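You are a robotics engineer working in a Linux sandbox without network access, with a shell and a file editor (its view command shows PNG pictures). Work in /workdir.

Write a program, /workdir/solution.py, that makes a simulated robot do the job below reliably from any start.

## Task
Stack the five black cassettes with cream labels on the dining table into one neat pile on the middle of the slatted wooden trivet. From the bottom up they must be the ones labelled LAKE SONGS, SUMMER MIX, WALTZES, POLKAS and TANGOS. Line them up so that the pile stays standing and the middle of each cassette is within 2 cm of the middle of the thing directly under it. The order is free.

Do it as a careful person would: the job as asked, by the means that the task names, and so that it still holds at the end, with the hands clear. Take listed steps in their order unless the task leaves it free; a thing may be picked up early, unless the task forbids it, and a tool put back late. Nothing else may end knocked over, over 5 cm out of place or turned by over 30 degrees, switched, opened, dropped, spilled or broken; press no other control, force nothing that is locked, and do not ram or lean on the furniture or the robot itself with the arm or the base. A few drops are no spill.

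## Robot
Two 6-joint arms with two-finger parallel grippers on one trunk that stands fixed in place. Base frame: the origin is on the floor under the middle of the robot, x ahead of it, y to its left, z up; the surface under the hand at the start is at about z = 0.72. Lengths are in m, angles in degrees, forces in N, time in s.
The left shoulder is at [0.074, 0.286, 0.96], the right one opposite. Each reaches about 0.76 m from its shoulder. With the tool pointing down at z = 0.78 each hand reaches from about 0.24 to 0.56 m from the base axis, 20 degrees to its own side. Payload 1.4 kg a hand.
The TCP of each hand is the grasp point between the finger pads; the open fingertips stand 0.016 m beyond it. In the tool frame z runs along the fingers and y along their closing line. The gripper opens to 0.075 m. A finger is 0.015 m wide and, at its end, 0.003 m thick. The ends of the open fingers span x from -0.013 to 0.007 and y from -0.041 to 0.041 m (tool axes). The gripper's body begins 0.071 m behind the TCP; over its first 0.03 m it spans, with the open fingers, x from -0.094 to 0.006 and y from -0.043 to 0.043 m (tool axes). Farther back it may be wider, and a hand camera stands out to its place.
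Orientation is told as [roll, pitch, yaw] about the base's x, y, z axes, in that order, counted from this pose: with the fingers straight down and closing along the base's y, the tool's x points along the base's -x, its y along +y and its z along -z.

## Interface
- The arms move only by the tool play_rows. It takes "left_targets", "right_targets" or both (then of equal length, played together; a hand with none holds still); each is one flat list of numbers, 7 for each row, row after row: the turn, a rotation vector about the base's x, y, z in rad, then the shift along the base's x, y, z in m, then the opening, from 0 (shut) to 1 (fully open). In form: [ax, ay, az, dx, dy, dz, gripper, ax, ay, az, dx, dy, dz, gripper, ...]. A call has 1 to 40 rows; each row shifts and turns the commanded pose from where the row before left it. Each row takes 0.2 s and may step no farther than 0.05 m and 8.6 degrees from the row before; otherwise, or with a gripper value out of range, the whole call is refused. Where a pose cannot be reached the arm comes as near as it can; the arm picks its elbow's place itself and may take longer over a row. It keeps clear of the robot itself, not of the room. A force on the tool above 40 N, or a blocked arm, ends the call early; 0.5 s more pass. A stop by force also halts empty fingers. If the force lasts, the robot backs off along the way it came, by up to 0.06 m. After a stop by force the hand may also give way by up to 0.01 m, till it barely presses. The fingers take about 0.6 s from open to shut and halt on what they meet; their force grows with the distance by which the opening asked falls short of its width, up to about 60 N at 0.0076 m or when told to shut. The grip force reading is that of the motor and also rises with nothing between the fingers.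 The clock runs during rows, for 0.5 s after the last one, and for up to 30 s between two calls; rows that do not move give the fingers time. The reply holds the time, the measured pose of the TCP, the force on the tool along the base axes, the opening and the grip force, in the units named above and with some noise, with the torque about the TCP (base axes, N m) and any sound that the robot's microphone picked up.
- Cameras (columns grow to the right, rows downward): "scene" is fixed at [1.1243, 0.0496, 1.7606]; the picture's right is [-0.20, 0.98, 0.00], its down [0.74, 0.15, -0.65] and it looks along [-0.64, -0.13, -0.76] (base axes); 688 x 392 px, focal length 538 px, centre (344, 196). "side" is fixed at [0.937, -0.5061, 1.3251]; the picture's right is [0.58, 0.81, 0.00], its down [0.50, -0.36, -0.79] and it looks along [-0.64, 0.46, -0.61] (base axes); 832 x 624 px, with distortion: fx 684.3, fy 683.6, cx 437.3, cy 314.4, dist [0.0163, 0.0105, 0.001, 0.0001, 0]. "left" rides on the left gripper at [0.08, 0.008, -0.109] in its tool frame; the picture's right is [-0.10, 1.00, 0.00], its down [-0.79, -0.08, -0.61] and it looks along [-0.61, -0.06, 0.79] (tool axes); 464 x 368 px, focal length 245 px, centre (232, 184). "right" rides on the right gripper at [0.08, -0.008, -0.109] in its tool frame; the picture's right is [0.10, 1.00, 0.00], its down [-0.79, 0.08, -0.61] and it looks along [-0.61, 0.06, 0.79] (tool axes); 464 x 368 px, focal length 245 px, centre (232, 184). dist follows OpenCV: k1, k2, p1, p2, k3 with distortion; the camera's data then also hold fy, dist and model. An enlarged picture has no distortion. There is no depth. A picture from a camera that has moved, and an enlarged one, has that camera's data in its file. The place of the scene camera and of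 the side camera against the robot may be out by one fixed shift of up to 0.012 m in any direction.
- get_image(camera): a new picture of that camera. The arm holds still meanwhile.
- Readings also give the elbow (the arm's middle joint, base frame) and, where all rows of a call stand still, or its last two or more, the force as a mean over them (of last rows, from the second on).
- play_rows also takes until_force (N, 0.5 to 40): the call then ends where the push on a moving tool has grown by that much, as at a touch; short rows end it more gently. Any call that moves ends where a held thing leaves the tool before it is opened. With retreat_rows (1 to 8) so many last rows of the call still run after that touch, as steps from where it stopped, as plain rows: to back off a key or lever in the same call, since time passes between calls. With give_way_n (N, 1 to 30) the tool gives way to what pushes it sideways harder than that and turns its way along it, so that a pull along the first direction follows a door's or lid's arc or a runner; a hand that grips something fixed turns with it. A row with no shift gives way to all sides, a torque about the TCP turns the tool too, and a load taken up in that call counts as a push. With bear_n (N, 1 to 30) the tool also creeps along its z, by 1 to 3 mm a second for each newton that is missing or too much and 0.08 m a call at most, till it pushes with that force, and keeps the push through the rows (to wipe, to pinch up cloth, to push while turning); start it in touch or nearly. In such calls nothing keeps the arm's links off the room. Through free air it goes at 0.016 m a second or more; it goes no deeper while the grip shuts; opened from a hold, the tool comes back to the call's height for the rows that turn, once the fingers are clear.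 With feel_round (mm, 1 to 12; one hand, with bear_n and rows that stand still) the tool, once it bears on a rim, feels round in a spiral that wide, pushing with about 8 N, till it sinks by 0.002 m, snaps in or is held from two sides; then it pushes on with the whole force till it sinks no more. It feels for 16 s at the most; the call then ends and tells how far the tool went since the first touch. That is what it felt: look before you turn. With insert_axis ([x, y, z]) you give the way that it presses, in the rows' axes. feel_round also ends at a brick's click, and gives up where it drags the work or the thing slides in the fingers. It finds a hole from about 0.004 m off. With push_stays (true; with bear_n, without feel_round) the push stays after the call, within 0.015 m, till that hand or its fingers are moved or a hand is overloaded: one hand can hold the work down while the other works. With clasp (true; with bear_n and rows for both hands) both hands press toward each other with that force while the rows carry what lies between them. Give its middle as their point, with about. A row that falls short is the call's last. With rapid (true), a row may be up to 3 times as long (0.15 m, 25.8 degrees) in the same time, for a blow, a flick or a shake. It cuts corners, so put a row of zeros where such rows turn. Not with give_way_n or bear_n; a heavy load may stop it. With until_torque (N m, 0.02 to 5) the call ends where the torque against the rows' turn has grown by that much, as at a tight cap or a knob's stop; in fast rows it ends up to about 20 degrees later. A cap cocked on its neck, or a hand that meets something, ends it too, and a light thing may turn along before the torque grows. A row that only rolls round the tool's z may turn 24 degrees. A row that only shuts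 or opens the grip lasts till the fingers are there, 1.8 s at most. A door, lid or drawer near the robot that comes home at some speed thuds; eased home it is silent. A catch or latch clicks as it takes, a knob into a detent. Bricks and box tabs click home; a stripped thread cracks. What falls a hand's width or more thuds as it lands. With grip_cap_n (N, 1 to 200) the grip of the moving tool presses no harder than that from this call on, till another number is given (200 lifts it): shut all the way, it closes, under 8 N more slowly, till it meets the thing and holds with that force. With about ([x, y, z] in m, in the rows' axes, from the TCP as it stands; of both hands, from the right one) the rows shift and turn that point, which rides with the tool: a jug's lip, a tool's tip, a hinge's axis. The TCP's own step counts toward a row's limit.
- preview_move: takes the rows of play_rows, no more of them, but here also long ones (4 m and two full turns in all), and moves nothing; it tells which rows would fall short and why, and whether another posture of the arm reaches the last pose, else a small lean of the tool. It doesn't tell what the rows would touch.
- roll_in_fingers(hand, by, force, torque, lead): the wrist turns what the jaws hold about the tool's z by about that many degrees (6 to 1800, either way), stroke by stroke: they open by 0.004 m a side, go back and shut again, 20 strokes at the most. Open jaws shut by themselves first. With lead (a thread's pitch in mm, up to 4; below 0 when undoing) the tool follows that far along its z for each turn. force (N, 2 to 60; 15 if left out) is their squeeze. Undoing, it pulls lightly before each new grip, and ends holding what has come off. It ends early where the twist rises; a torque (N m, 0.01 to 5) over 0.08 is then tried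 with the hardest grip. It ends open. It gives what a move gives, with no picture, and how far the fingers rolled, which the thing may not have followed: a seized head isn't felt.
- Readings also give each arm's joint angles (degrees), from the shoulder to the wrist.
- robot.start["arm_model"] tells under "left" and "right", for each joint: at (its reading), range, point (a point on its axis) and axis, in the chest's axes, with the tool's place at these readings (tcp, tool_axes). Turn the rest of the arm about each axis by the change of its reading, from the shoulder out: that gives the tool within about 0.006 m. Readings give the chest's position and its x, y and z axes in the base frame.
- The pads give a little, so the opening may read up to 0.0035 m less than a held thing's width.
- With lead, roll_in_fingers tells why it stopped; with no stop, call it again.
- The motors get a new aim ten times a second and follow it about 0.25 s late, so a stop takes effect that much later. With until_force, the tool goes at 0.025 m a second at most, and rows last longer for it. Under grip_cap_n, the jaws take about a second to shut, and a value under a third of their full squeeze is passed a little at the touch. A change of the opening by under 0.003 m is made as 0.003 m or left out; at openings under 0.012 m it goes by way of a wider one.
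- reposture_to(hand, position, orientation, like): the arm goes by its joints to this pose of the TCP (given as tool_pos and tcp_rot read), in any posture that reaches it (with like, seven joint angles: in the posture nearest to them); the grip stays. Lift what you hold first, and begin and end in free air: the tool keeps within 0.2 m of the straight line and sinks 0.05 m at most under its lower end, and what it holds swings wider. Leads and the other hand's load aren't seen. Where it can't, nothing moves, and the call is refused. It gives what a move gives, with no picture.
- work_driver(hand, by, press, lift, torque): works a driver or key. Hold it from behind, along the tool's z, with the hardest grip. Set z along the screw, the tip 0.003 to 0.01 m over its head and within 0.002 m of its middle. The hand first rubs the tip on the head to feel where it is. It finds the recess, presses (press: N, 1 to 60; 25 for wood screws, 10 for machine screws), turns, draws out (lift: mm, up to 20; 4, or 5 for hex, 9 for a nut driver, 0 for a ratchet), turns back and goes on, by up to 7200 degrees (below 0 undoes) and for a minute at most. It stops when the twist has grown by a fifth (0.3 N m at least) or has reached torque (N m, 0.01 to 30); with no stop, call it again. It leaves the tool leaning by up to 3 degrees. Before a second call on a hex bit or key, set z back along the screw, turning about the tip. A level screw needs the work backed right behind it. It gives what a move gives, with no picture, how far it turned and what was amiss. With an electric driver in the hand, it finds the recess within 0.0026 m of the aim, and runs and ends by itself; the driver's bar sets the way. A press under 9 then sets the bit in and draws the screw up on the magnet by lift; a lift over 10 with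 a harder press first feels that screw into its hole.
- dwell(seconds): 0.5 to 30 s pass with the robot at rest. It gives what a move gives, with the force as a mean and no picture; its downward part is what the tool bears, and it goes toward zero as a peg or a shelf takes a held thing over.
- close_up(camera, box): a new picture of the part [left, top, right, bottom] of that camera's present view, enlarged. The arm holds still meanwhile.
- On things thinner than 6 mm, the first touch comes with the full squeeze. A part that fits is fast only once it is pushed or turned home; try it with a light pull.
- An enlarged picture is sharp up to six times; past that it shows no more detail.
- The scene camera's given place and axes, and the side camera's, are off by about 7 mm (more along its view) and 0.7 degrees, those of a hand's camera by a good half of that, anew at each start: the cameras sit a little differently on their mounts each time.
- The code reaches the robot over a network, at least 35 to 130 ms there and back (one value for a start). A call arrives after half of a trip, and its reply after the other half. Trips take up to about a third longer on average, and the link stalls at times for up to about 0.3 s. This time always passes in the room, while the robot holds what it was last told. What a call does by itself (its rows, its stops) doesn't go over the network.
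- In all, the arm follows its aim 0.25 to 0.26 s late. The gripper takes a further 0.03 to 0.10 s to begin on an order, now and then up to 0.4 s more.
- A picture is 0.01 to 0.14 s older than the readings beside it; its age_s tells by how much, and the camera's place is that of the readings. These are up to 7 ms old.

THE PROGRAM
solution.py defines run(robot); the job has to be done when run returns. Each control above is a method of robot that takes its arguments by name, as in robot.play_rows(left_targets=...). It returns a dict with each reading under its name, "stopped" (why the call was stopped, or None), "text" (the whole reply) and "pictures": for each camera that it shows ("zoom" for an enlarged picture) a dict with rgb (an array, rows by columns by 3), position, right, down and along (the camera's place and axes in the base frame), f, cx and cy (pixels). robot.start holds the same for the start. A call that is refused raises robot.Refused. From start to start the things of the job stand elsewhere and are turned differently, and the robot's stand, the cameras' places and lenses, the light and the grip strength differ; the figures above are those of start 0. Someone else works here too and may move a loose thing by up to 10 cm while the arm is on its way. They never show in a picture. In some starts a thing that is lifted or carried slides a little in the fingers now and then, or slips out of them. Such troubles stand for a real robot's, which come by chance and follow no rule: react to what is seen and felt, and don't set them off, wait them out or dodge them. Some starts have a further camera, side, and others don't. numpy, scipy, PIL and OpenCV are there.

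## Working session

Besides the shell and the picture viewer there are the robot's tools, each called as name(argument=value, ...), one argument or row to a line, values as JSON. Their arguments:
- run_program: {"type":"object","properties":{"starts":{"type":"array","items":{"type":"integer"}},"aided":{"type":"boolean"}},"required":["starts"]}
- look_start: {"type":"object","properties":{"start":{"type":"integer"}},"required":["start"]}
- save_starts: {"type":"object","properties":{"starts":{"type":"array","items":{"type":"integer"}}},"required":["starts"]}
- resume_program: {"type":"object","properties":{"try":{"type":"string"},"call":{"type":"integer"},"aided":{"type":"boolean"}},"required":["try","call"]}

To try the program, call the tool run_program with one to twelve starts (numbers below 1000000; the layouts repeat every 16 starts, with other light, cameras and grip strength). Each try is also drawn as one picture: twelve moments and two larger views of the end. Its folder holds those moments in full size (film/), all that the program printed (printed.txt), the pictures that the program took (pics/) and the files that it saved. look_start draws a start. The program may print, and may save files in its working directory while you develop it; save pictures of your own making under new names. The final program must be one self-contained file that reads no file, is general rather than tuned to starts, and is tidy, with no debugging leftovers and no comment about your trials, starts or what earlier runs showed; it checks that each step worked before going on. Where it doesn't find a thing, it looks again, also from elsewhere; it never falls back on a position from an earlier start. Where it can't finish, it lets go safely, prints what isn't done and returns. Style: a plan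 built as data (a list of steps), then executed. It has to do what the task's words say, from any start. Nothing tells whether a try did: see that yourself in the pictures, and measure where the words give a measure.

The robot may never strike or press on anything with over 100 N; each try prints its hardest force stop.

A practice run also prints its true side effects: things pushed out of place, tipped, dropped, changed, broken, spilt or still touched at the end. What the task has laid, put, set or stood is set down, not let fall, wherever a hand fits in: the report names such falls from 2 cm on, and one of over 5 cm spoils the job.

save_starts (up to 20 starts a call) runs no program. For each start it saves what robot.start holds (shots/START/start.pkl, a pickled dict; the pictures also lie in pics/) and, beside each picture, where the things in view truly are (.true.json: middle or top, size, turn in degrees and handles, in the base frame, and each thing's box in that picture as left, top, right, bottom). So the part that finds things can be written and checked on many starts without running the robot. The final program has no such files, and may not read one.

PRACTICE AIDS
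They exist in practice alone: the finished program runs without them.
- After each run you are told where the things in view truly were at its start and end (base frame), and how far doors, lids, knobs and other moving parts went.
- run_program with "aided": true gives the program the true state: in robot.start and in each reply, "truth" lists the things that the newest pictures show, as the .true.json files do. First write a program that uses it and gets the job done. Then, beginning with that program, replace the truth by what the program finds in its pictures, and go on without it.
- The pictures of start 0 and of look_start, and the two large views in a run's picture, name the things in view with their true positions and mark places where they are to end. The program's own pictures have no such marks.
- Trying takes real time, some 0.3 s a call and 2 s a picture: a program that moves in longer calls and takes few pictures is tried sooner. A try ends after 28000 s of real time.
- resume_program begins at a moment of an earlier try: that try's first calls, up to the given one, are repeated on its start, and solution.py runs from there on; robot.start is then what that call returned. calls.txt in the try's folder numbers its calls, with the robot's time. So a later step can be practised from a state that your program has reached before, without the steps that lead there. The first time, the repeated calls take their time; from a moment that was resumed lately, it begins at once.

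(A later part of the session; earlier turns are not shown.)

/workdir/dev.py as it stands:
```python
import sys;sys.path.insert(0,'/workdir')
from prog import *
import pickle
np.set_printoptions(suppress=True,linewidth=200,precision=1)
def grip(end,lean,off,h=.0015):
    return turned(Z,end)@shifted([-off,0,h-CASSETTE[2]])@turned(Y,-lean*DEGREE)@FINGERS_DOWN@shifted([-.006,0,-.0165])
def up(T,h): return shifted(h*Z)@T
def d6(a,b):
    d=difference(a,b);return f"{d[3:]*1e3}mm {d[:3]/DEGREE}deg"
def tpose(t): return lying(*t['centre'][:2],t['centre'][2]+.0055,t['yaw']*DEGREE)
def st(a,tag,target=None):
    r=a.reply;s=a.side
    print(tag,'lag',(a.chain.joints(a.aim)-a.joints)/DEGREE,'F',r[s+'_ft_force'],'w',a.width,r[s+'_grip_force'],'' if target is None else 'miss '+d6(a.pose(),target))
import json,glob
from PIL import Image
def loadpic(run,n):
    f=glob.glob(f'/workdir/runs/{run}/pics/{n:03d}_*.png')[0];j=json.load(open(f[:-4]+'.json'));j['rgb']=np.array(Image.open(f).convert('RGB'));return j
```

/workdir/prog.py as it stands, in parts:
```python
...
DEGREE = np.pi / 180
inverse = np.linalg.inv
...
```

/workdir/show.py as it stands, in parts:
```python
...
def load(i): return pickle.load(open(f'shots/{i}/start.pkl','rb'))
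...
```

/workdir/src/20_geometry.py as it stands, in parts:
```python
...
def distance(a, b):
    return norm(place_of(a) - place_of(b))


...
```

```bash
cd /workdir; python3 - <<'E'
from dev import *
for f in sorted(glob.glob('runs/011_*/log.pkl')):
    log,ch=pickle.load(open(f,'rb'));print(f)
    for l in log:
        if l['ih'] is None:print(l['tag'],'none');continue
        true=l['W']@inverse(l['ih']);r=np.array(l['raw'])[[1,3,4]]
        print(l['tag'],'q',l['q']/DEGREE,'raw',r,'aimerr %.1f'%(distance(l['aim'],l['read'])*1e3),d6(l['read'],true))
E
```

```text
runs/011_start15/log.pkl
(0, -90, 20, 0) q [ 12.6  59.9  46.3  78.1 -19.5 103.2] raw [59.8 46.4 78.1] aimerr 2.2 [0.3 6.5 1.5]mm [-0.3 -2.8  0.7]deg
(0, -90, 20, 10) q [ 13.7  43.9  77.9  54.1 -21.7 104.7] raw [43.8 77.9 54.1] aimerr 5.4 [-0.2  4.9  4. ]mm [-0.4 -3.   0.6]deg
(0, -90, 20, 20) q [ 15.3  32.7  99.4  33.8 -24.4 105.8] raw [32.6 99.5 33.6] aimerr 0.4 [-1.4  4.6  7.6]mm [-0.1 -2.9  0.5]deg
(0, -90, 20, 10) q [ 13.9  43.4  77.4  54.5 -22.1 104.5] raw [43.4 77.4 54.4] aimerr 0.9 [-0.9  6.5  4.7]mm [-0.2 -3.2  0.8]deg
(0, -90, 20, 0) q [ 12.4  60.7  44.9  78.5 -19.8 102.9] raw [60.6 45.  78.5] aimerr 2.2 [ 0.3  6.  -0.1]mm [-0.6 -2.8  0.8]deg
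(0, -90, 20, -5) q [ 12.   65.8  33.8  87.1 -18.9 102.5] raw [65.8 33.9 87.1] aimerr 6.6 [-0.8  5.6  0.2]mm [-0.3 -3.3  0.9]deg
(0, -90, 20, 0) q [ 12.4  58.2  51.3  75.4 -19.7 103.4] raw [58.1 51.5 75.3] aimerr 10.9 [-1.1  3.4 -0.1]mm [-0.4 -2.7  0.7]deg
(0, -90, 20, 5) q [ 13.1  49.6  66.6  62.9 -20.9 104.1] raw [49.6 66.5 63. ] aimerr 3.7 [0.7 4.2 1.9]mm [-0.6 -2.7  0.4]deg
(0, -90, 45, 0) q [ 20.6  64.3  43.   88.2 -39.6 116.3] raw [64.3 43.2 88.1] aimerr 0.4 [ 0.3  5.6 -0.3]mm [ 0.4 -3.4  0.6]deg
(0, -90, 45, 10) q [ 21.5  55.5  62.3  71.7 -42.  117.3] raw [55.5 62.5 71.7] aimerr 10.1 [-0.3  6.6  1.7]mm [ 0.3 -3.2  0.5]deg
(0, -90, 45, 0) q [ 20.3  64.6  42.8  88.3 -39.1 114.7] raw [64.4 43.2 88. ] aimerr 2.7 [-0.   6.7 -0.2]mm [ 0.3 -3.4  0.7]deg
(0, 0, 10, 0) q [ 2.1 40.9 82.1 50.   0.5  1. ] raw [40.9 82.2 50.1] aimerr 4.4 [-1.9  1.7  2.1]mm [-1.8 -3.   0.7]deg
(0, 0, 30, 0) q [  2.5  24.4 111.7  17.5  -0.5   1.2] raw [ 24.3 111.7  17.5] aimerr 5.7 [-2.8  0.7  7.6]mm [-1.9 -2.8 -0.1]deg
(0, 0, 45, 0) q [  2.8  17.  130.4  -8.9  -1.2   1.1] raw [ 16.9 130.4  -8.8] aimerr 5.4 [-5.8 -0.3 10.1]mm [-1.5 -3.2 -0.5]deg
(0, -45, 30, 0) q [ 13.   33.9  95.2  35.4 -22.1  53.6] raw [33.8 95.2 35.4] aimerr 5.8 [-2.5  4.3  6. ]mm [-0.7 -2.9  0.3]deg
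(2, -90, 20, 0) q [-14.3  24.9 107.8  42.  -16.1  73.8] raw [ 24.9 107.8  42.1] aimerr 4.9 [-0.3  0.1  2.5]mm [-1.7 -2.5  0.7]deg
(2, -90, 20, -15) q [-12.3  43.4  79.5  67.4 -19.3  76.3] raw [43.4 79.4 67.4] aimerr 4.4 [ 1.1 -0.7 -2. ]mm [-1.7 -2.8  0.8]deg
(2, -90, 20, 0) q [-14.4  25.  107.6  42.4 -16.3  73.5] raw [ 25.  107.6  42.4] aimerr 5.0 [-0.2 -0.2  2.8]mm [-1.7 -2.4  0.7]deg
(2, -90, 20, 15) q [-18.2  10.1 132.   17.8 -11.   71. ] raw [ 10.1 131.9  17.9] aimerr 4.9 [-1.8 -0.5  6.8]mm [-1.7 -2.4  0.5]deg
(2, -40, -10, 0) q [-26.4  40.2  88.1  64.5   3.8  12.5] raw [40.1 88.2 64.5] aimerr 4.2 [-3.  -5.2 -4. ]mm [-2.6 -2.5  1.2]deg
(2, -40, 0, 0) q [-25.3  31.1 100.3  51.7   1.7  13.5] raw [ 31.  100.4  51.6] aimerr 5.3 [-3.5 -4.2 -1. ]mm [-2.5 -2.4  0.8]deg
(2, -40, 10, 0) q [-24.1  21.8 112.5  38.8  -0.9  14.7] raw [ 21.8 112.6  38.8] aimerr 4.4 [-3.7 -4.1  1.7]mm [-2.5 -2.2  0.6]deg
(2, -40, 30, 0) q [-20.2   6.5 135.   12.9  -8.   16.9] raw [  6.5 135.   12.9] aimerr 4.0 [-4.4 -2.3  6.7]mm [-2.1 -2.4  0.2]deg
(2, -40, 45, 0) q [-16.6  -0.9 150.6  -9.3 -14.5  17. ] raw [ -1.  150.7  -9.4] aimerr 3.6 [-6.4 -1.1  9.6]mm [-1.9 -2.5 -0.2]deg
(2, -40, 0, 0) q [-25.3  30.6 100.9  51.4   1.5  13.4] raw [ 30.6 101.   51.4] aimerr 4.9 [-2.9 -3.4 -0.8]mm [-2.5 -2.3  1.2]deg
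(2, 40, 20, 0) q [-36.4  26.5 105.5  45.   16.1 -77.1] raw [ 26.5 105.5  45.1] aimerr 5.4 [-5.  -8.   2.3]mm [-3.5 -2.3  0.7]deg
(2, -110, 40, 0) q [ -4.9  37.6  90.9  61.8 -35.5 107. ] raw [37.6 90.8 61.9] aimerr 4.2 [1.9 0.1 1.1]mm [-0.6 -2.9  0.5]deg
runs/011_start4/log.pkl
(0, -90, 20, 0) q [  6.3  56.7  51.3  73.4 -19.9  96.4] raw [56.7 51.3 73.4] aimerr 5.8 [-3.2  6.3  2.3]mm [ 0.4 -5.3  1.4]deg
(0, -90, 20, 10) q [  7.   40.8  84.7  48.8 -20.8  97.2] raw [40.7 84.7 48.7] aimerr 16.3 [-3.8  4.6  6.2]mm [ 0.3 -5.1  1.3]deg
(0, -90, 20, 20) q [  7.9  30.6 102.9  29.4 -22.4  97.9] raw [ 30.6 103.   29.4] aimerr 0.6 [-3.2  4.6 12.6]mm [ 0.3 -5.5  1.3]deg
(0, -90, 20, 10) q [  7.1  40.8  82.3  49.5 -21.2  97.4] raw [40.9 82.2 49.6] aimerr 1.5 [-3.2  6.5  7.7]mm [ 0.4 -5.7  1.6]deg
(0, -90, 20, 0) q [  6.5  57.4  51.4  73.4 -20.   96.9] raw [57.5 51.3 73.4] aimerr 3.0 [-0.6  7.   4.2]mm [ 0.5 -5.6  1.5]deg
(0, -90, 20, -5) q [  6.1  70.6  28.9  89.8 -19.4  96.6] raw [70.5 29.2 89.7] aimerr 14.4 [18.2  8.7 22.3]mm [  1.  -10.4   1.6]deg
(0, -90, 20, 0) q [  6.4  55.3  53.1  72.2 -20.   96.9] raw [55.3 53.1 72.2] aimerr 9.3 [-8.2  3.9  5.9]mm [ 0.6 -7.2  1.4]deg
(0, -90, 20, 5) q [  6.7  47.8  70.7  59.9 -20.5  97.2] raw [47.8 70.7 59.8] aimerr 9.1 [-8.8  4.4 -0.1]mm [ 0.2 -4.6  1.4]deg
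(0, -90, 45, 0) q [ 14.6  67.6  37.5  88.3 -41.5 109.5] raw [67.5 37.7 88.1] aimerr 4.7 [ 9.  12.  15.9]mm [ 2.6 -9.5  1.2]deg
(0, -90, 45, 10) q [ 16.2  49.3  72.3  62.3 -43.9 112.2] raw [49.4 72.2 62.4] aimerr 1.1 [-32.1  -0.6 -18.4]mm [ 0.  -0.2  1. ]deg
(0, -90, 45, 0) q [ 14.7  67.   38.7  87.3 -41.7 109.2] raw [67.1 38.5 87.5] aimerr 4.5 [ 6.9 12.3 13.4]mm [ 2.4 -8.6  1.2]deg
(0, 0, 10, 0) q [-4.5 39.9 83.5 48.6  1.  -4.2] raw [39.8 83.6 48.5] aimerr 3.5 [-2.9 -1.8  3.9]mm [-0.9 -6.   1.6]deg
(0, 0, 30, 0) q [ -5.4  23.5 112.7  15.8   2.9  -4.6] raw [ 23.5 112.7  15.8] aimerr 2.6 [-4.  -1.7 12.9]mm [-1.4 -5.7  1.4]deg
(0, 0, 45, 0) q [ -6.1  16.3 131.3 -10.6   4.6  -4.4] raw [ 16.4 131.4 -10.8] aimerr 2.5 [-8.1 -1.7 17.4]mm [-1.6 -6.3  1. ]deg
(0, -45, 30, 0) q [  6.5  31.1 100.   30.2 -21.6  47.6] raw [ 31.1 100.1  30.1] aimerr 5.4 [-4.2  4.2  9.8]mm [ 0.1 -5.6  1.3]deg
(2, -90, 20, 0) q [-21.2  19.8 114.6  38.1 -17.   67.8] raw [ 19.9 114.5  38.2] aimerr 3.1 [-0.3 -7.3  5. ]mm [-2.5 -4.8  1.2]deg
(2, -90, 20, -15) q [-17.6  37.7  88.6  61.8 -21.5  71.5] raw [37.7 88.6 61.8] aimerr 3.3 [-1.3 -5.3 -1.7]mm [-1.8 -6.   1.3]deg
(2, -90, 20, 0) q [-21.1  20.5 114.2  38.3 -17.2  68. ] raw [ 20.5 114.3  38.3] aimerr 4.7 [ 0.1 -5.7  5.3]mm [-2.3 -4.8  1.4]deg
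(2, -90, 20, 15) q [-26.6   5.9 136.1  16.   -9.7  64.2] raw [  5.8 136.2  15.9] aimerr 2.1 [-3.2 -8.2 10.6]mm [-3.5 -4.7  1.3]deg
(2, -40, -10, 0) q [-33.2  36.5  93.   61.9   1.9   6.8] raw [36.6 93.  61.9] aimerr 2.1 [ -5.2 -13.7  -6. ]mm [-3.4 -5.4  1.7]deg
(2, -40, 0, 0) q [-32.5  27.2 105.5  48.9   0.5   7.8] raw [ 27.2 105.5  48.9] aimerr 3.3 [ -5.5 -13.6  -0.9]mm [-3.4 -5.1  1.5]deg
(2, -40, 10, 0) q [-32.   18.3 116.9  36.4  -0.8   8.2] raw [ 18.3 116.9  36.4] aimerr 3.2 [ -5.4 -12.9   3.1]mm [-3.7 -5.   1.4]deg
(2, -40, 30, 0) q [-30.2   2.5 139.8   9.8  -4.2   8.6] raw [  2.4 139.8   9.8] aimerr 4.1 [ -6.8 -11.   11.3]mm [-3.6 -5.   1.3]deg
(2, -40, 45, 0) q [-28.   -5.6 155.9 -13.5  -7.7   8.7] raw [ -5.6 156.  -13.5] aimerr 2.7 [-9.5 -8.9 16.6]mm [-3.6 -4.8  1. ]deg
(2, -40, 0, 0) q [-32.8  27.2 105.4  48.9   0.8   7.6] raw [ 27.2 105.4  48.9] aimerr 3.2 [ -4.6 -12.2  -1. ]mm [-3.5 -5.   1.9]deg
(2, 40, 20, 0) q [-45.1  26.2 105.1  47.7  18.4 -84.9] raw [ 26.3 105.1  47.7] aimerr 2.6 [ -7.  -20.1   3.3]mm [-4.7 -4.4  1.6]deg
(2, -110, 40, 0) q [-10.4  31.2 101.2  54.4 -37.5 101.8] raw [ 31.3 101.2  54.4] aimerr 3.6 [ 0.3 -1.3  1.3]mm [-0.9 -5.4  1.4]deg
```

```bash
cd /workdir; ls; wc -l src/*; cat src/10_head.py src/20_geometry.py
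```

```text
__pycache__
build.sh
dev.py
ed.py
exp.py
kin.py
meas.pkl
mont.py
pics
prog.py
reach.py
rect.py
runs
shots
show.py
solution.py
src
start0
t1.py
t2.py
t3.py
t4.py
t5.py
t6.py
t7.py
texts.pkl
vis0.py
vis1.py
   30 src/10_head.py
   92 src/15_lettering.py
   92 src/20_geometry.py
  302 src/30_vision.py
  206 src/40_arm.py
  225 src/50_plan.py
  355 src/60_job.py
   20 src/90_dev.py
 1322 total
"""Stack five labelled cassettes on the middle of a slatted trivet.

The fixed cameras find the trivet and the cassettes and read their titles. A hand camera
guides each grip and measures how the cassette sits in the fingers; what it sees also
calibrates its arm. The job is a list of steps, which is drawn up anew after any setback.
Lengths are in metres, angles in radians, poses are 4 x 4 matrices.
"""
import itertools
from collections import deque, namedtuple

import cv2
import numpy as np
from scipy.optimize import least_squares
from scipy.spatial.transform import Rotation

ORDER = ["LAKE SONGS", "SUMMER MIX", "WALTZES", "POLKAS", "TANGOS"]
TABLE_Z = 0.72
WORK_MIDDLE, WORK_SPAN = (0.5, 0.0), 0.56

# A thing's frame lies in the middle of its top face; a cassette's x runs along its title.
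CASSETTE = np.array([0.100, 0.064, 0.011])
LABEL_HALF, LABEL_Y = (0.0445, 0.02225), 0.004
WINDOW_HALF, WINDOW_Y, WINDOW_ROUND = (0.02845, 0.00855), -0.00265, 0.0042
HUB_X, HUB_RADIUS = 0.020, 0.0059
TITLE_Y = 0.017
TRIVET = np.array([0.164, 0.120, 0.008])
SLAT_PITCH, SLAT_GAP, SLAT_DEPTH = 0.0142, 0.0064, 0.0025
ROD_Y, ROD_WIDTH = 0.040, 0.005

# The titles as they stand on the labels, one character for each square millimetre.


class Setback(Exception):
    """A step did not work out; the job looks again and plans anew."""


# ---------------------------------------------------------------------------- geometry

X, Y, Z = np.eye(3)
DEGREE = np.pi / 180
inverse = np.linalg.inv
norm = np.linalg.norm


def pose(turn=(0, 0, 0), shift=(0, 0, 0)):
    """The pose, or array of poses, with these rotation vectors and shifts."""
    turn, shift = np.broadcast_arrays(np.asarray(turn, float), np.asarray(shift, float))
    result = np.tile(np.eye(4), turn.shape[:-1] + (1, 1))
    rotations = Rotation.from_rotvec(turn.reshape(-1, 3).copy()).as_matrix()
    result[..., :3, :3] = rotations.reshape(turn.shape[:-1] + (3, 3))
    result[..., :3, 3] = shift
    return result


def turned(axis, angle):
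    return pose(turn=np.multiply.outer(angle, axis))


def shifted(shift):
    return pose(shift=shift)


def raised(frame, height):
    return shifted(height * Z) @ frame


def place_of(frame):
    return frame[..., :3, 3]


def turn_of(frame):
    turns = Rotation.from_matrix(frame[..., :3, :3].reshape(-1, 3, 3)).as_rotvec()
    return turns.reshape(frame.shape[:-2] + (3,))


def yaw_of(frame):
    return np.arctan2(frame[1, 0], frame[0, 0])


def tilt_of(frame):
    return np.arccos(np.clip(frame[2, 2], -1, 1))


def lying(x, y, z, yaw):
    return pose(yaw * Z, (x, y, z))


def apply(frame, points):
    return points @ np.swapaxes(frame[..., :3, :3], -1, -2) + frame[..., None, :3, 3]


def difference(start, end):
    """The turn and the shift from one pose to another, in the outer axes."""
    return np.concatenate([turn_of(end @ inverse(start)), place_of(end) - place_of(start)], -1)


def distance(a, b):
    return norm(place_of(a) - place_of(b))


def level_distance(a, b):
    return norm((place_of(a) - place_of(b))[:2])


def yaw_between(a, b):
    """The smallest turn from a to b for things that look alike from both ends."""
    return (yaw_of(b) - yaw_of(a) + np.pi / 2) % np.pi - np.pi / 2


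def line(start, end, step):
    """Poses along the straight way from start to end, without the start."""
    turn, shift = np.split(difference(start, end), 2)
    count = int(max(norm(shift), 0.2 * norm(turn)) / step) + 1
    share = np.linspace(0, 1, count + 1)[1:, None]
    poses = pose(share * turn) @ start
    poses[:, :3, 3] = place_of(start) + share * shift
    return poses


def grid(xs, ys):
    x, y = np.meshgrid(xs, ys)
    return np.stack([x, y, 0 * x], -1)
```

```bash
cd /workdir; cat src/40_arm.py
```

```text
# -------------------------------------------------------------------------------- arms

FINGERS_DOWN = turned(Y, np.pi)
JOINT_LIMITS = np.array([[-120, -60, 26, -86, -86, -116], [120, 110, 160, 86, 86, 116]]) * DEGREE
JOINT_FRICTION = np.array([0.2, 0.25, 0.35, 0.25, 0.33, 0.3]) * DEGREE
SHOULDER_FRICTION_PER_METRE = 1.1 * DEGREE
# How far the joints' readings, the arm's foot and the tool may be from the truth.
CALIBRATION_DOUBT = np.concatenate([np.array([1, 1, 1.2, 2.5, 1.3, 1.7]) * DEGREE,
                                    (0.02, 0.02, 0.012), (0.002, 0.002, 0.002)])
OPEN_WIDTH = 0.075
GRIP_FORCE = 25
# The corners of an open finger's end in the tool's frame, the tip first.
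FINGER_OUTLINE = 0.001 * np.array([
    (5, 39, 16), (5, 40.4, 14.5), (5, 44.1, -5.5), (-22, 37.5, -1), (-15, 37.5, 7.7),
    (-9.4, 37.5, 14), (-6.5, 37.5, 16.2), (-4, 37.5, 16.8), (4, 37.5, 16.2)])


class Chain:
    """An arm's kinematics: heading, shoulder, elbow, and the wrist's pitch, yaw and roll."""

    def __init__(self, model, chest):
        points, axes = np.array(model["point"]) + chest, np.array(model["axis"])
        upper, fore = points[3] - points[1], points[4] - points[3]
        wrist = points[5] + axes[5] * ((points[6] - points[5]) @ axes[5])
        self.foot = np.append(points[0, :2], points[1, 2])
        self.lengths = [norm(link) for link in (points[1] - self.foot, upper, fore, wrist - points[4])]
        self.wrist = np.array(model["tool_axes"]) @ (wrist - model["tcp"] - chest)
        self.crook = model["at"][3] * DEGREE - np.arccos(upper @ fore / norm(upper) / norm(fore))

    def tool(self, joints):
        heading, shoulder, elbow, wrist, yaw, roll = np.moveaxis(joints, -1, 0)
        offset, upper, fore, hand = self.lengths
        return (shifted(self.foot) @ turned(Z, heading) @ shifted(offset * X)
                @ turned(Y, shoulder) @ shifted(upper * Z)
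                @ turned(Y, elbow - self.crook) @ shifted(fore * Z)
                @ turned(Y, wrist + self.crook) @ shifted(hand * Z)
                @ turned(X, -yaw) @ turned(Z, roll) @ shifted(-self.wrist))

    def joints(self, tool):
        """The joint angles for this pose; beyond the arm's reach the elbow is straight."""
        offset, upper, fore, hand = self.lengths
        x, y, z = np.moveaxis(place_of(tool @ shifted(self.wrist)) - self.foot, -1, 0)
        heading = np.arctan2(y, x)
        local = turned(Z, -heading) @ tool
        yaw = np.arcsin(np.clip(local[..., 1, 2], -1, 1))
        pitch = np.arctan2(local[..., 0, 2], -local[..., 2, 2])
        roll = np.arctan2(local[..., 1, 0], local[..., 1, 1])
        out, up = np.hypot(x, y) - offset - hand * np.sin(pitch), z + hand * np.cos(pitch)
        bend = np.arccos(np.clip((out**2 + up**2 - upper**2 - fore**2) / (2 * upper * fore), -1, 1))
        shoulder = np.arctan2(out, up) - np.arctan2(fore * np.sin(bend), upper + fore * np.cos(bend))
        elbow = bend + self.crook
        return np.stack([heading, shoulder, elbow, np.pi - pitch - shoulder - elbow, yaw, roll], -1)


class HandCamera(Camera):
    """A camera that rides on an arm's gripper."""

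    def __init__(self, arm):
        super().__init__(arm.robot, arm.side)
        self.arm = arm
        self.mount = inverse(arm.read_pose) @ self.first.pose

    def pose(self):
        return self.arm.pose() @ self.correction @ self.mount

    def find_fingers(self):
        """Correct the camera's place on the gripper from where it sees the open fingertips."""
        views = []
        for opening in (0, 1):
            self.arm.set_fingers(opening)
            views.append(self.zoom(self.arm.pose() @ shifted(0.01 * Z), (0.01, 0.058, 0.01)))
        shut, view = views
        moved = np.clip(norm(blurred(view.rgb - shut.rgb, 1), axis=2) / 20 - 0.5, 0, 1)
        tool, fingers = self.arm.pose(), [FINGER_OUTLINE * (1, side, 1) for side in (-1, 1)]
        tips = [match_silhouette(moved, view.project(tool, finger)) for finger in fingers]

        def correction(values):
            return shifted(values[:3]) @ self.mount @ turned(Z, values[3]) @ inverse(self.mount)

        def errors(values):
            expected = view.project(tool @ inverse(correction(values)), np.array(fingers)[:, 0])
            return (expected - tips).ravel()

        values = least_squares(errors, np.zeros(4)).x
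        dev("   fingers", self.name, values[:3] * 1e3, round(values[3] / DEGREE, 2))  # DEV
        if norm(values[:3]) > 0.014 or abs(values[3]) > 2 * DEGREE:
            return False
        self.correction = correction(values) @ self.correction
        return True


class Arm:
    """One arm, steered in the table's frame through a model that learns from sightings."""

    def __init__(self, robot, side):
        self.robot, self.side = robot, side
        self.chain = Chain(robot.start["arm_model"][side], np.array(robot.start["chest position"]))
        self.calibration = 0 * CALIBRATION_DOUBT
        self.evidence = []
        self.trim = np.zeros(6)
        self.opening = 1.0
        self.note(robot.start)
        self.aim = self.read_pose
        self.camera = HandCamera(self)

    def note(self, reply):
        turn = Rotation.from_euler("xyz", reply[self.side + "_tcp_rot"], degrees=True)
        self.read_pose = pose(turn.as_rotvec(), reply[self.side + "_tool_pos"]) @ FINGERS_DOWN
        self.joints = self.chain.joints(self.read_pose)
        self.width = reply[self.side + "_width"]

    def model(self, joints, calibration):
        offsets, foot, tool = np.split(calibration, (6, 9))
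        return shifted(foot) @ self.chain.tool(joints + offsets) @ shifted(tool)

    def pose(self):
        return self.model(self.joints, self.calibration)

    def joints_for(self, target):
        offsets, foot, tool = np.split(self.calibration, (6, 9))
        return self.chain.joints(shifted(-foot) @ target @ shifted(-tool)) - offsets

    def leeway(self, tool):
        """How far the most strained joint stays from its limit at this pose."""
        joints = self.joints_for(tool)
        return np.minimum(joints - JOINT_LIMITS[0], JOINT_LIMITS[1] - joints).min(-1)

    def learn(self, in_hand, on_table):
        """Calibrate on a thing whose pose is known both against the tool and on the table."""
        self.evidence.append((self.joints, in_hand, on_table))
        joints, in_hand, on_table = map(np.array, zip(*self.evidence))
        doubt = np.tile(np.repeat([0.4 * DEGREE, 0.002], 3), (len(joints), 1))
        doubt[-1, 3:] /= 3  # the arm's present posture matters most

        def errors(scaled):
            expected = self.model(joints, scaled * CALIBRATION_DOUBT) @ in_hand
            return np.append(difference(expected, on_table) / doubt, scaled)

        start = self.calibration / CALIBRATION_DOUBT
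        self.calibration = least_squares(errors, start, loss="soft_l1", f_scale=2).x * CALIBRATION_DOUBT

    def play(self, aims, **options):
        """Command these poses, one for each row."""
        for first in range(0, len(aims), 40):
            part = np.array([self.aim, *aims[first:first + 40]])
            steps = difference(part[:-1], part[1:])
            rows = np.column_stack([steps, np.full(len(steps), self.opening)])
            reply = self.robot.play_rows(**{self.side + "_targets": rows.ravel().tolist()}, **options)
            self.reply = reply
            self.note(reply)
            self.aim = part[-1]
            if reply["stopped"]:
                self.aim = self.read_pose
                raise Setback(f"the {self.side} arm was stopped: {reply['stopped']}")

    def follow(self, path):
        """Move along these tool poses, leading each joint by its friction on the way."""
        friction = JOINT_FRICTION.copy()
        friction[1] += SHOULDER_FRICTION_PER_METRE * norm((place_of(path[-1]) - self.chain.foot)[:2])
        before, lead, aims = self.joints, 0, [self.aim]
        for joints in self.joints_for(path):
            lead = np.clip(lead + 4 * (joints - before), -friction, friction)
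            aims.extend(line(aims[-1], self.chain.tool(joints + self.trim + lead), 0.029))
            before = joints
        self.play(aims[1:] + [aims[-1], self.chain.tool(before + self.trim)])
        if self.miss(path[-1]) > 0.025:
            raise Setback(f"the {self.side} arm did not get to its place")

    def move(self, target, step=0.008):
        self.follow(line(self.pose(), target, step))

    def settle(self, target, tolerance=0.0015):
        """Close in on a nearby pose; tells whether the tool got there."""
        for _ in range(5):
            self.move(target, 0.004)
            if self.miss(target) < tolerance:
                return True
            error = self.joints_for(target) - self.joints
            self.trim = np.clip(self.trim + 0.4 * error, -0.4 * DEGREE, 0.4 * DEGREE)
        return self.miss(target) < 2.5 * tolerance

    def relax(self):
        """Stop pressing: command the pose that the arm has."""
        self.play([*line(self.aim, self.chain.tool(self.joints + self.trim), 0.029)])

    def within_reach(self, path):
        """The path, drawn toward the shoulder where it would overstretch the arm."""
        path = path.copy()
        for _ in range(40):
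            far = self.joints_for(path)[:, 2] < JOINT_LIMITS[0, 2]
            outward = path[far, :2, 3] - self.chain.foot[:2]
            path[far, :2, 3] -= 0.002 * outward / norm(outward, axis=1, keepdims=True)
        return path

    def miss(self, target):
        error = difference(self.pose(), target)
        return max(0.06 * norm(error[:3]), norm(error[3:]))

    def set_fingers(self, opening):
        self.opening = opening
        self.play([self.aim] * 4, grip_cap_n=GRIP_FORCE)

    def holds(self, width):
        return self.opening == 0 and abs(self.width - width) < 0.005
```

```bash
cd /workdir; cat src/50_plan.py
```

```text
# ---------------------------------------------------------------------------- planning

def tool_body(opening=1.0):
    """Spheres (x, y, z, radius) that outline the fingers, the gripper and its camera."""
    upper = [(0.004, 0.046, -0.025), (0.004, 0.05, -0.05), (-0.04, 0.044, -0.025), (-0.065, 0.044, -0.05)]
    finger = np.vstack([FINGER_OUTLINE, FINGER_OUTLINE[3:] + 0.003 * Y, upper])
    finger = np.column_stack([finger - (1 - opening) * OPEN_WIDTH / 2 * Y, np.zeros(len(finger))])
    rest = [(x, y, -0.085, 0.015) for x in (-0.08, -0.045, -0.01) for y in (-0.04, 0, 0.04)]
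    rest += [(0.045, 0, -0.11, 0.015), (0.08, 0, -0.109, 0.018), (-0.044, 0, -0.166, 0.05)]
    return np.vstack([finger, finger * (1, -1, 1, 1), rest])


def cassette_body(frame=np.eye(4)):
    """Spheres of no size that outline the underside of a cassette with this pose."""
    points = grid(np.linspace(-0.5, 0.5, 11), np.linspace(-0.5, 0.5, 7)).reshape(-1, 3)
    return np.column_stack([apply(frame, (points - Z) * CASSETTE), np.zeros(len(points))])


def grip_pose(heading, lean, back, height=0.002):
    """The tool's pose in a cassette's frame.

    It leans toward the heading, with the fingertips so far before the cassette's middle and so
    high over its underside.
    """
    tool = turned(Y, -lean) @ FINGERS_DOWN
    ends = apply(tool, FINGER_OUTLINE)
    shift = (-back - ends[0, 0], 0, height - CASSETTE[2] - ends[:, 2].min())
    return turned(Z, heading) @ shifted(shift) @ tool


def all_grips():
    """The ways to hold a cassette by its long sides, and how awkward each is."""
    options = np.array(list(itertools.product(
        (0, np.pi), np.arange(-16, 49, 4) * DEGREE, (0, 0.012, 0.024, 0.035), (0.002, 0.0045))))
    _, lean, back, height = options.T
    costs = ((lean - 12 * DEGREE) / (30 * DEGREE)) ** 2 + (back / 0.035) ** 2 + 300 * height
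    return np.array([grip_pose(*option) for option in options]), costs


GRIPS, GRIP_COSTS = all_grips()
OPEN_TOOL = tool_body()
CASSETTE_BODY = cassette_body()
HALF_TURN = turned(Z, np.pi)
TABLE_BOX = shifted(TABLE_Z * Z), np.array([10, 10, 0])
CHEST_BOX = shifted(0.92 * Z), np.array([0.28, 0.8, 0])
HOOK_GAP = 0.013
Grasp = namedtuple("Grasp", "arm grip opening cost")


def strain(arm, tools):
    """What it costs to work at these poses: much near a joint's limit, infinite beyond it."""
    leeway = np.minimum(arm.leeway(tools), arm.leeway(raised(tools, 0.03)))
    return np.where(leeway > 0, 3 * np.maximum(1 - leeway / (22 * DEGREE), 0) ** 2, np.inf)


def crowding(room):
    return np.where(room > 0.002, 3 * np.maximum(1 - room / 0.012, 0) ** 2, np.inf)


class Table:
    """What is known of the things on the table."""

    def __init__(self):
        self.trivet = None
        self.cassettes = {}
        self.stacked = 0
        self.outline = None

    def boxes(self, without=None):
        boxes = [(frame, CASSETTE) for title, frame in self.cassettes.items() if title != without]
        return boxes + [(self.trivet, TRIVET)] * (self.trivet is not None)

    def gaps(self, frames, body, without):
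        """For each box, how far each sphere of a body at these poses is beside it and over it."""
        centres, radii = apply(frames, body[:, :3]), body[:, 3]
        for frame, size in [TABLE_BOX, CHEST_BOX] + self.boxes(without):
            local = apply(inverse(frame), centres)
            yield (np.abs(local[..., :2]) - size[:2] / 2).max(-1) - radii, local[..., 2] - radii

    def room(self, frames, body, without=None, sink=-0.0005):
        """How far a body at these poses stays beside all that it doesn't pass over."""
        return np.min([np.where(over < -sink, beside, 1).min(-1)
                       for beside, over in self.gaps(frames, body, without)], axis=0)

    def headroom(self, frames, body, without=None):
        """How much a body at these poses must be lifted to pass well over everything."""
        table, _, *things = self.gaps(frames, body, without)
        needs = [np.where(beside < 0.025, 0.015 - over, 0).max(-1) for beside, over in things]
        return np.max([0.032 - table[1].min(-1)] + needs, axis=0).clip(0)

    def at_rest(self, seen, eye, title):
        """A sighted pose, made exact if it is that of a cassette lying flat on something."""
        tops = [TABLE_Z] + [frame[2, 3] for frame, size in self.boxes(title)
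                            if (np.abs(place_of(inverse(frame) @ seen)) < size / 2)[:2].all()]
        height = CASSETTE[2] + min(tops, key=lambda top: abs(seen[2, 3] - CASSETTE[2] - top))
        flat = abs(seen[2, 3] - height) < 0.006 and tilt_of(seen) < 3 * DEGREE
        return laid_flat(seen, eye, height) if flat else seen

    def lying_on(self, frame, without=()):
        """The uppermost cassette that covers a part of a cassette's place, if any does."""
        covers = []
        for title, other in self.cassettes.items():
            local = apply(inverse(frame) @ other, CASSETTE_BODY[:, :3])
            inside = (np.abs(local[:, :2]) < CASSETTE[:2] / 2 - 0.002).all(1)
            if title not in without and (inside & (local[:, 2] > -0.005)).any():
                covers.append((other[2, 3], title))
        return max(covers)[1] if covers else None

    def under(self, level):
        return self.cassettes[ORDER[level - 1]] if level else self.trivet

    def in_place(self, level):
        """Whether this level's cassette lies flat and square on the middle of the pile."""
        frame, below = self.cassettes[ORDER[level]], self.under(level)
        return (abs(frame[2, 3] - below[2, 3] - CASSETTE[2]) < 0.004 and tilt_of(frame) < 3 * DEGREE
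                and level_distance(frame, below) < (0.008 if level else 0.014)
                and level_distance(frame, self.trivet) < 0.018
                and (level == 0 or abs(yaw_between(below, frame)) < 6 * DEGREE))

    def mark_outline(self):
        """Note the region that the things span at the start: it is table top for certain."""
        corners = [apply(frame, grid((-0.5, 0.5), (-0.5, 0.5)).reshape(-1, 3) * size)
                   for frame, size in self.boxes()]
        self.outline = cv2.convexHull(np.float32(np.vstack(corners)[:, :2]))

    def on_table(self, frame, margin):
        return cv2.pointPolygonTest(self.outline, tuple(frame[:2, 3]), True) > margin


class Planner:
    """Chooses the pile's heading, the grips, and the detours that make a grip possible."""

    def __init__(self, table, arms):
        self.table, self.arms = table, arms
        self.failed = []

    def place_costs(self, arm, goal, grips, title):
        """The costs of setting a cassette on the goal with each grip, and the better way round."""
        tools = np.array([goal @ grips, goal @ HALF_TURN @ grips])
        room = self.table.room(raised(tools, 0.002), OPEN_TOOL, title)
        costs = strain(arm, tools) + crowding(room)
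        return costs.min(0), costs.argmin(0)

    def pick_costs(self, arm, frame, title):
        tools = frame @ GRIPS
        costs = GRIP_COSTS + strain(arm, tools) + crowding(self.table.room(tools, OPEN_TOOL, title))
        for other, side, tool in self.failed:
            if (other, side) == (title, arm.side):
                costs = costs + 2 * (norm(difference(tool, tools) * (1, 1, 1, 9, 9, 9), axis=1) < 0.2)
        return costs

    def grasp(self, title, frame, goal=None):
        """The best grasp of a cassette at this pose that can also set it on the goal, if any."""
        best = None
        for arm in self.arms:
            costs = self.pick_costs(arm, frame, title)
            if goal is not None:
                costs = costs + self.place_costs(arm, goal, GRIPS, title)[0]
            if costs.min() < (best.cost if best else np.inf):
                best = Grasp(arm, GRIPS[costs.argmin()], 1.0, costs.min())
        return best

    def pile_goal(self, level):
        """The pose that this level's cassette is to have."""
        table, below = self.table, self.table.under(level)
        height = below[2, 3] + CASSETTE[2]
        if level:
            return lying(*(0.7 * below[:2, 3] + 0.3 * table.trivet[:2, 3]), height, yaw_of(below))

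        def cost(option):
            inward, goal = option
            tools = np.array([raised(goal, rise) @ GRIPS for rise in (0, 4 * CASSETTE[2])])
            costs = [np.min(GRIP_COSTS + strain(arm, tools).max(0)) for arm in self.arms]
            return np.minimum(costs, 20).sum() + (inward / 0.005) ** 2

        x, y = table.trivet[:2, 3]
        options = [(inward, lying(x - inward, y, height, yaw * DEGREE))
                   for inward in (0, 0.004, 0.008) for yaw in range(-90, 90, 5)]
        return min(options, key=cost)[1]

    def free_spots(self, title, near):
        """Bare places on the table with room all round, the nearest first."""
        offsets = np.arange(-WORK_SPAN, WORK_SPAN, 0.03)
        places = [lying(*place[:2], TABLE_Z + CASSETTE[2], 0)
                  for place in grid(offsets, offsets).reshape(-1, 3) + (*WORK_MIDDLE, 0)]
        places = [place for place in places if self.table.on_table(place, 0.04)]
        places.sort(key=lambda place: level_distance(place, near))
        spots = (np.array(places)[:, None] @ turned(Z, np.arange(4) * np.pi / 4)).reshape(-1, 4, 4)
        return spots[self.table.room(raised(spots, 0.002), CASSETTE_BODY, title) > 0.018]

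    def relay(self, title, goal=None):
        """A grasp and a free spot to put the cassette on, from where it can be taken to the goal."""
        frame, choices = self.table.cassettes[title], []
        if self.grasp(title, frame) is None:
            return None
        for spot in self.free_spots(title, frame):
            there = self.grasp(title, frame, spot)
            onward = there and self.grasp(title, spot, goal)
            if onward:
                choices.append((there.cost + onward.cost + 8 * level_distance(frame, spot), there, spot))
            if len(choices) == 30:
                break
        return min(choices, key=lambda choice: choice[0], default=None)

    def pull(self, title, goal=None):
        """A hook behind one of the cassette's edges and a stroke after which it can be gripped."""
        table, frame, choices = self.table, self.table.cassettes[title], []
        for quarter, length in itertools.product(range(4), (0.03, 0.05, 0.075, 0.105)):
            heading = quarter * np.pi / 2
            stroke = -length * (frame @ turned(Z, heading))[:3, 0] * (1, 1, 0)
            way = shifted(np.linspace(0, 1, 6)[:, None] * stroke) @ frame
            if (not table.on_table(way[-1], 0.01)
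                    or table.room(way[1:], CASSETTE_BODY, title, sink=0.004).min() < -0.001):
                continue
            after = self.grasp(title, way[-1], goal)
            opening = (0.55, 0.9)[quarter % 2]
            for arm, lean in itertools.product(self.arms if after else (), (12, 20, 28)):
                hook = grip_pose(heading, lean * DEGREE, -CASSETTE[quarter % 2] / 2 - HOOK_GAP, 0.003)
                room = table.room(way @ hook, tool_body(opening), title)
                cost = after.cost + 15 * length + (strain(arm, way @ hook) + crowding(room)).max()
                if cost < np.inf:
                    choices.append((cost, Grasp(arm, hook, opening, cost), stroke))
        return min(choices, key=lambda choice: choice[0], default=None)
```

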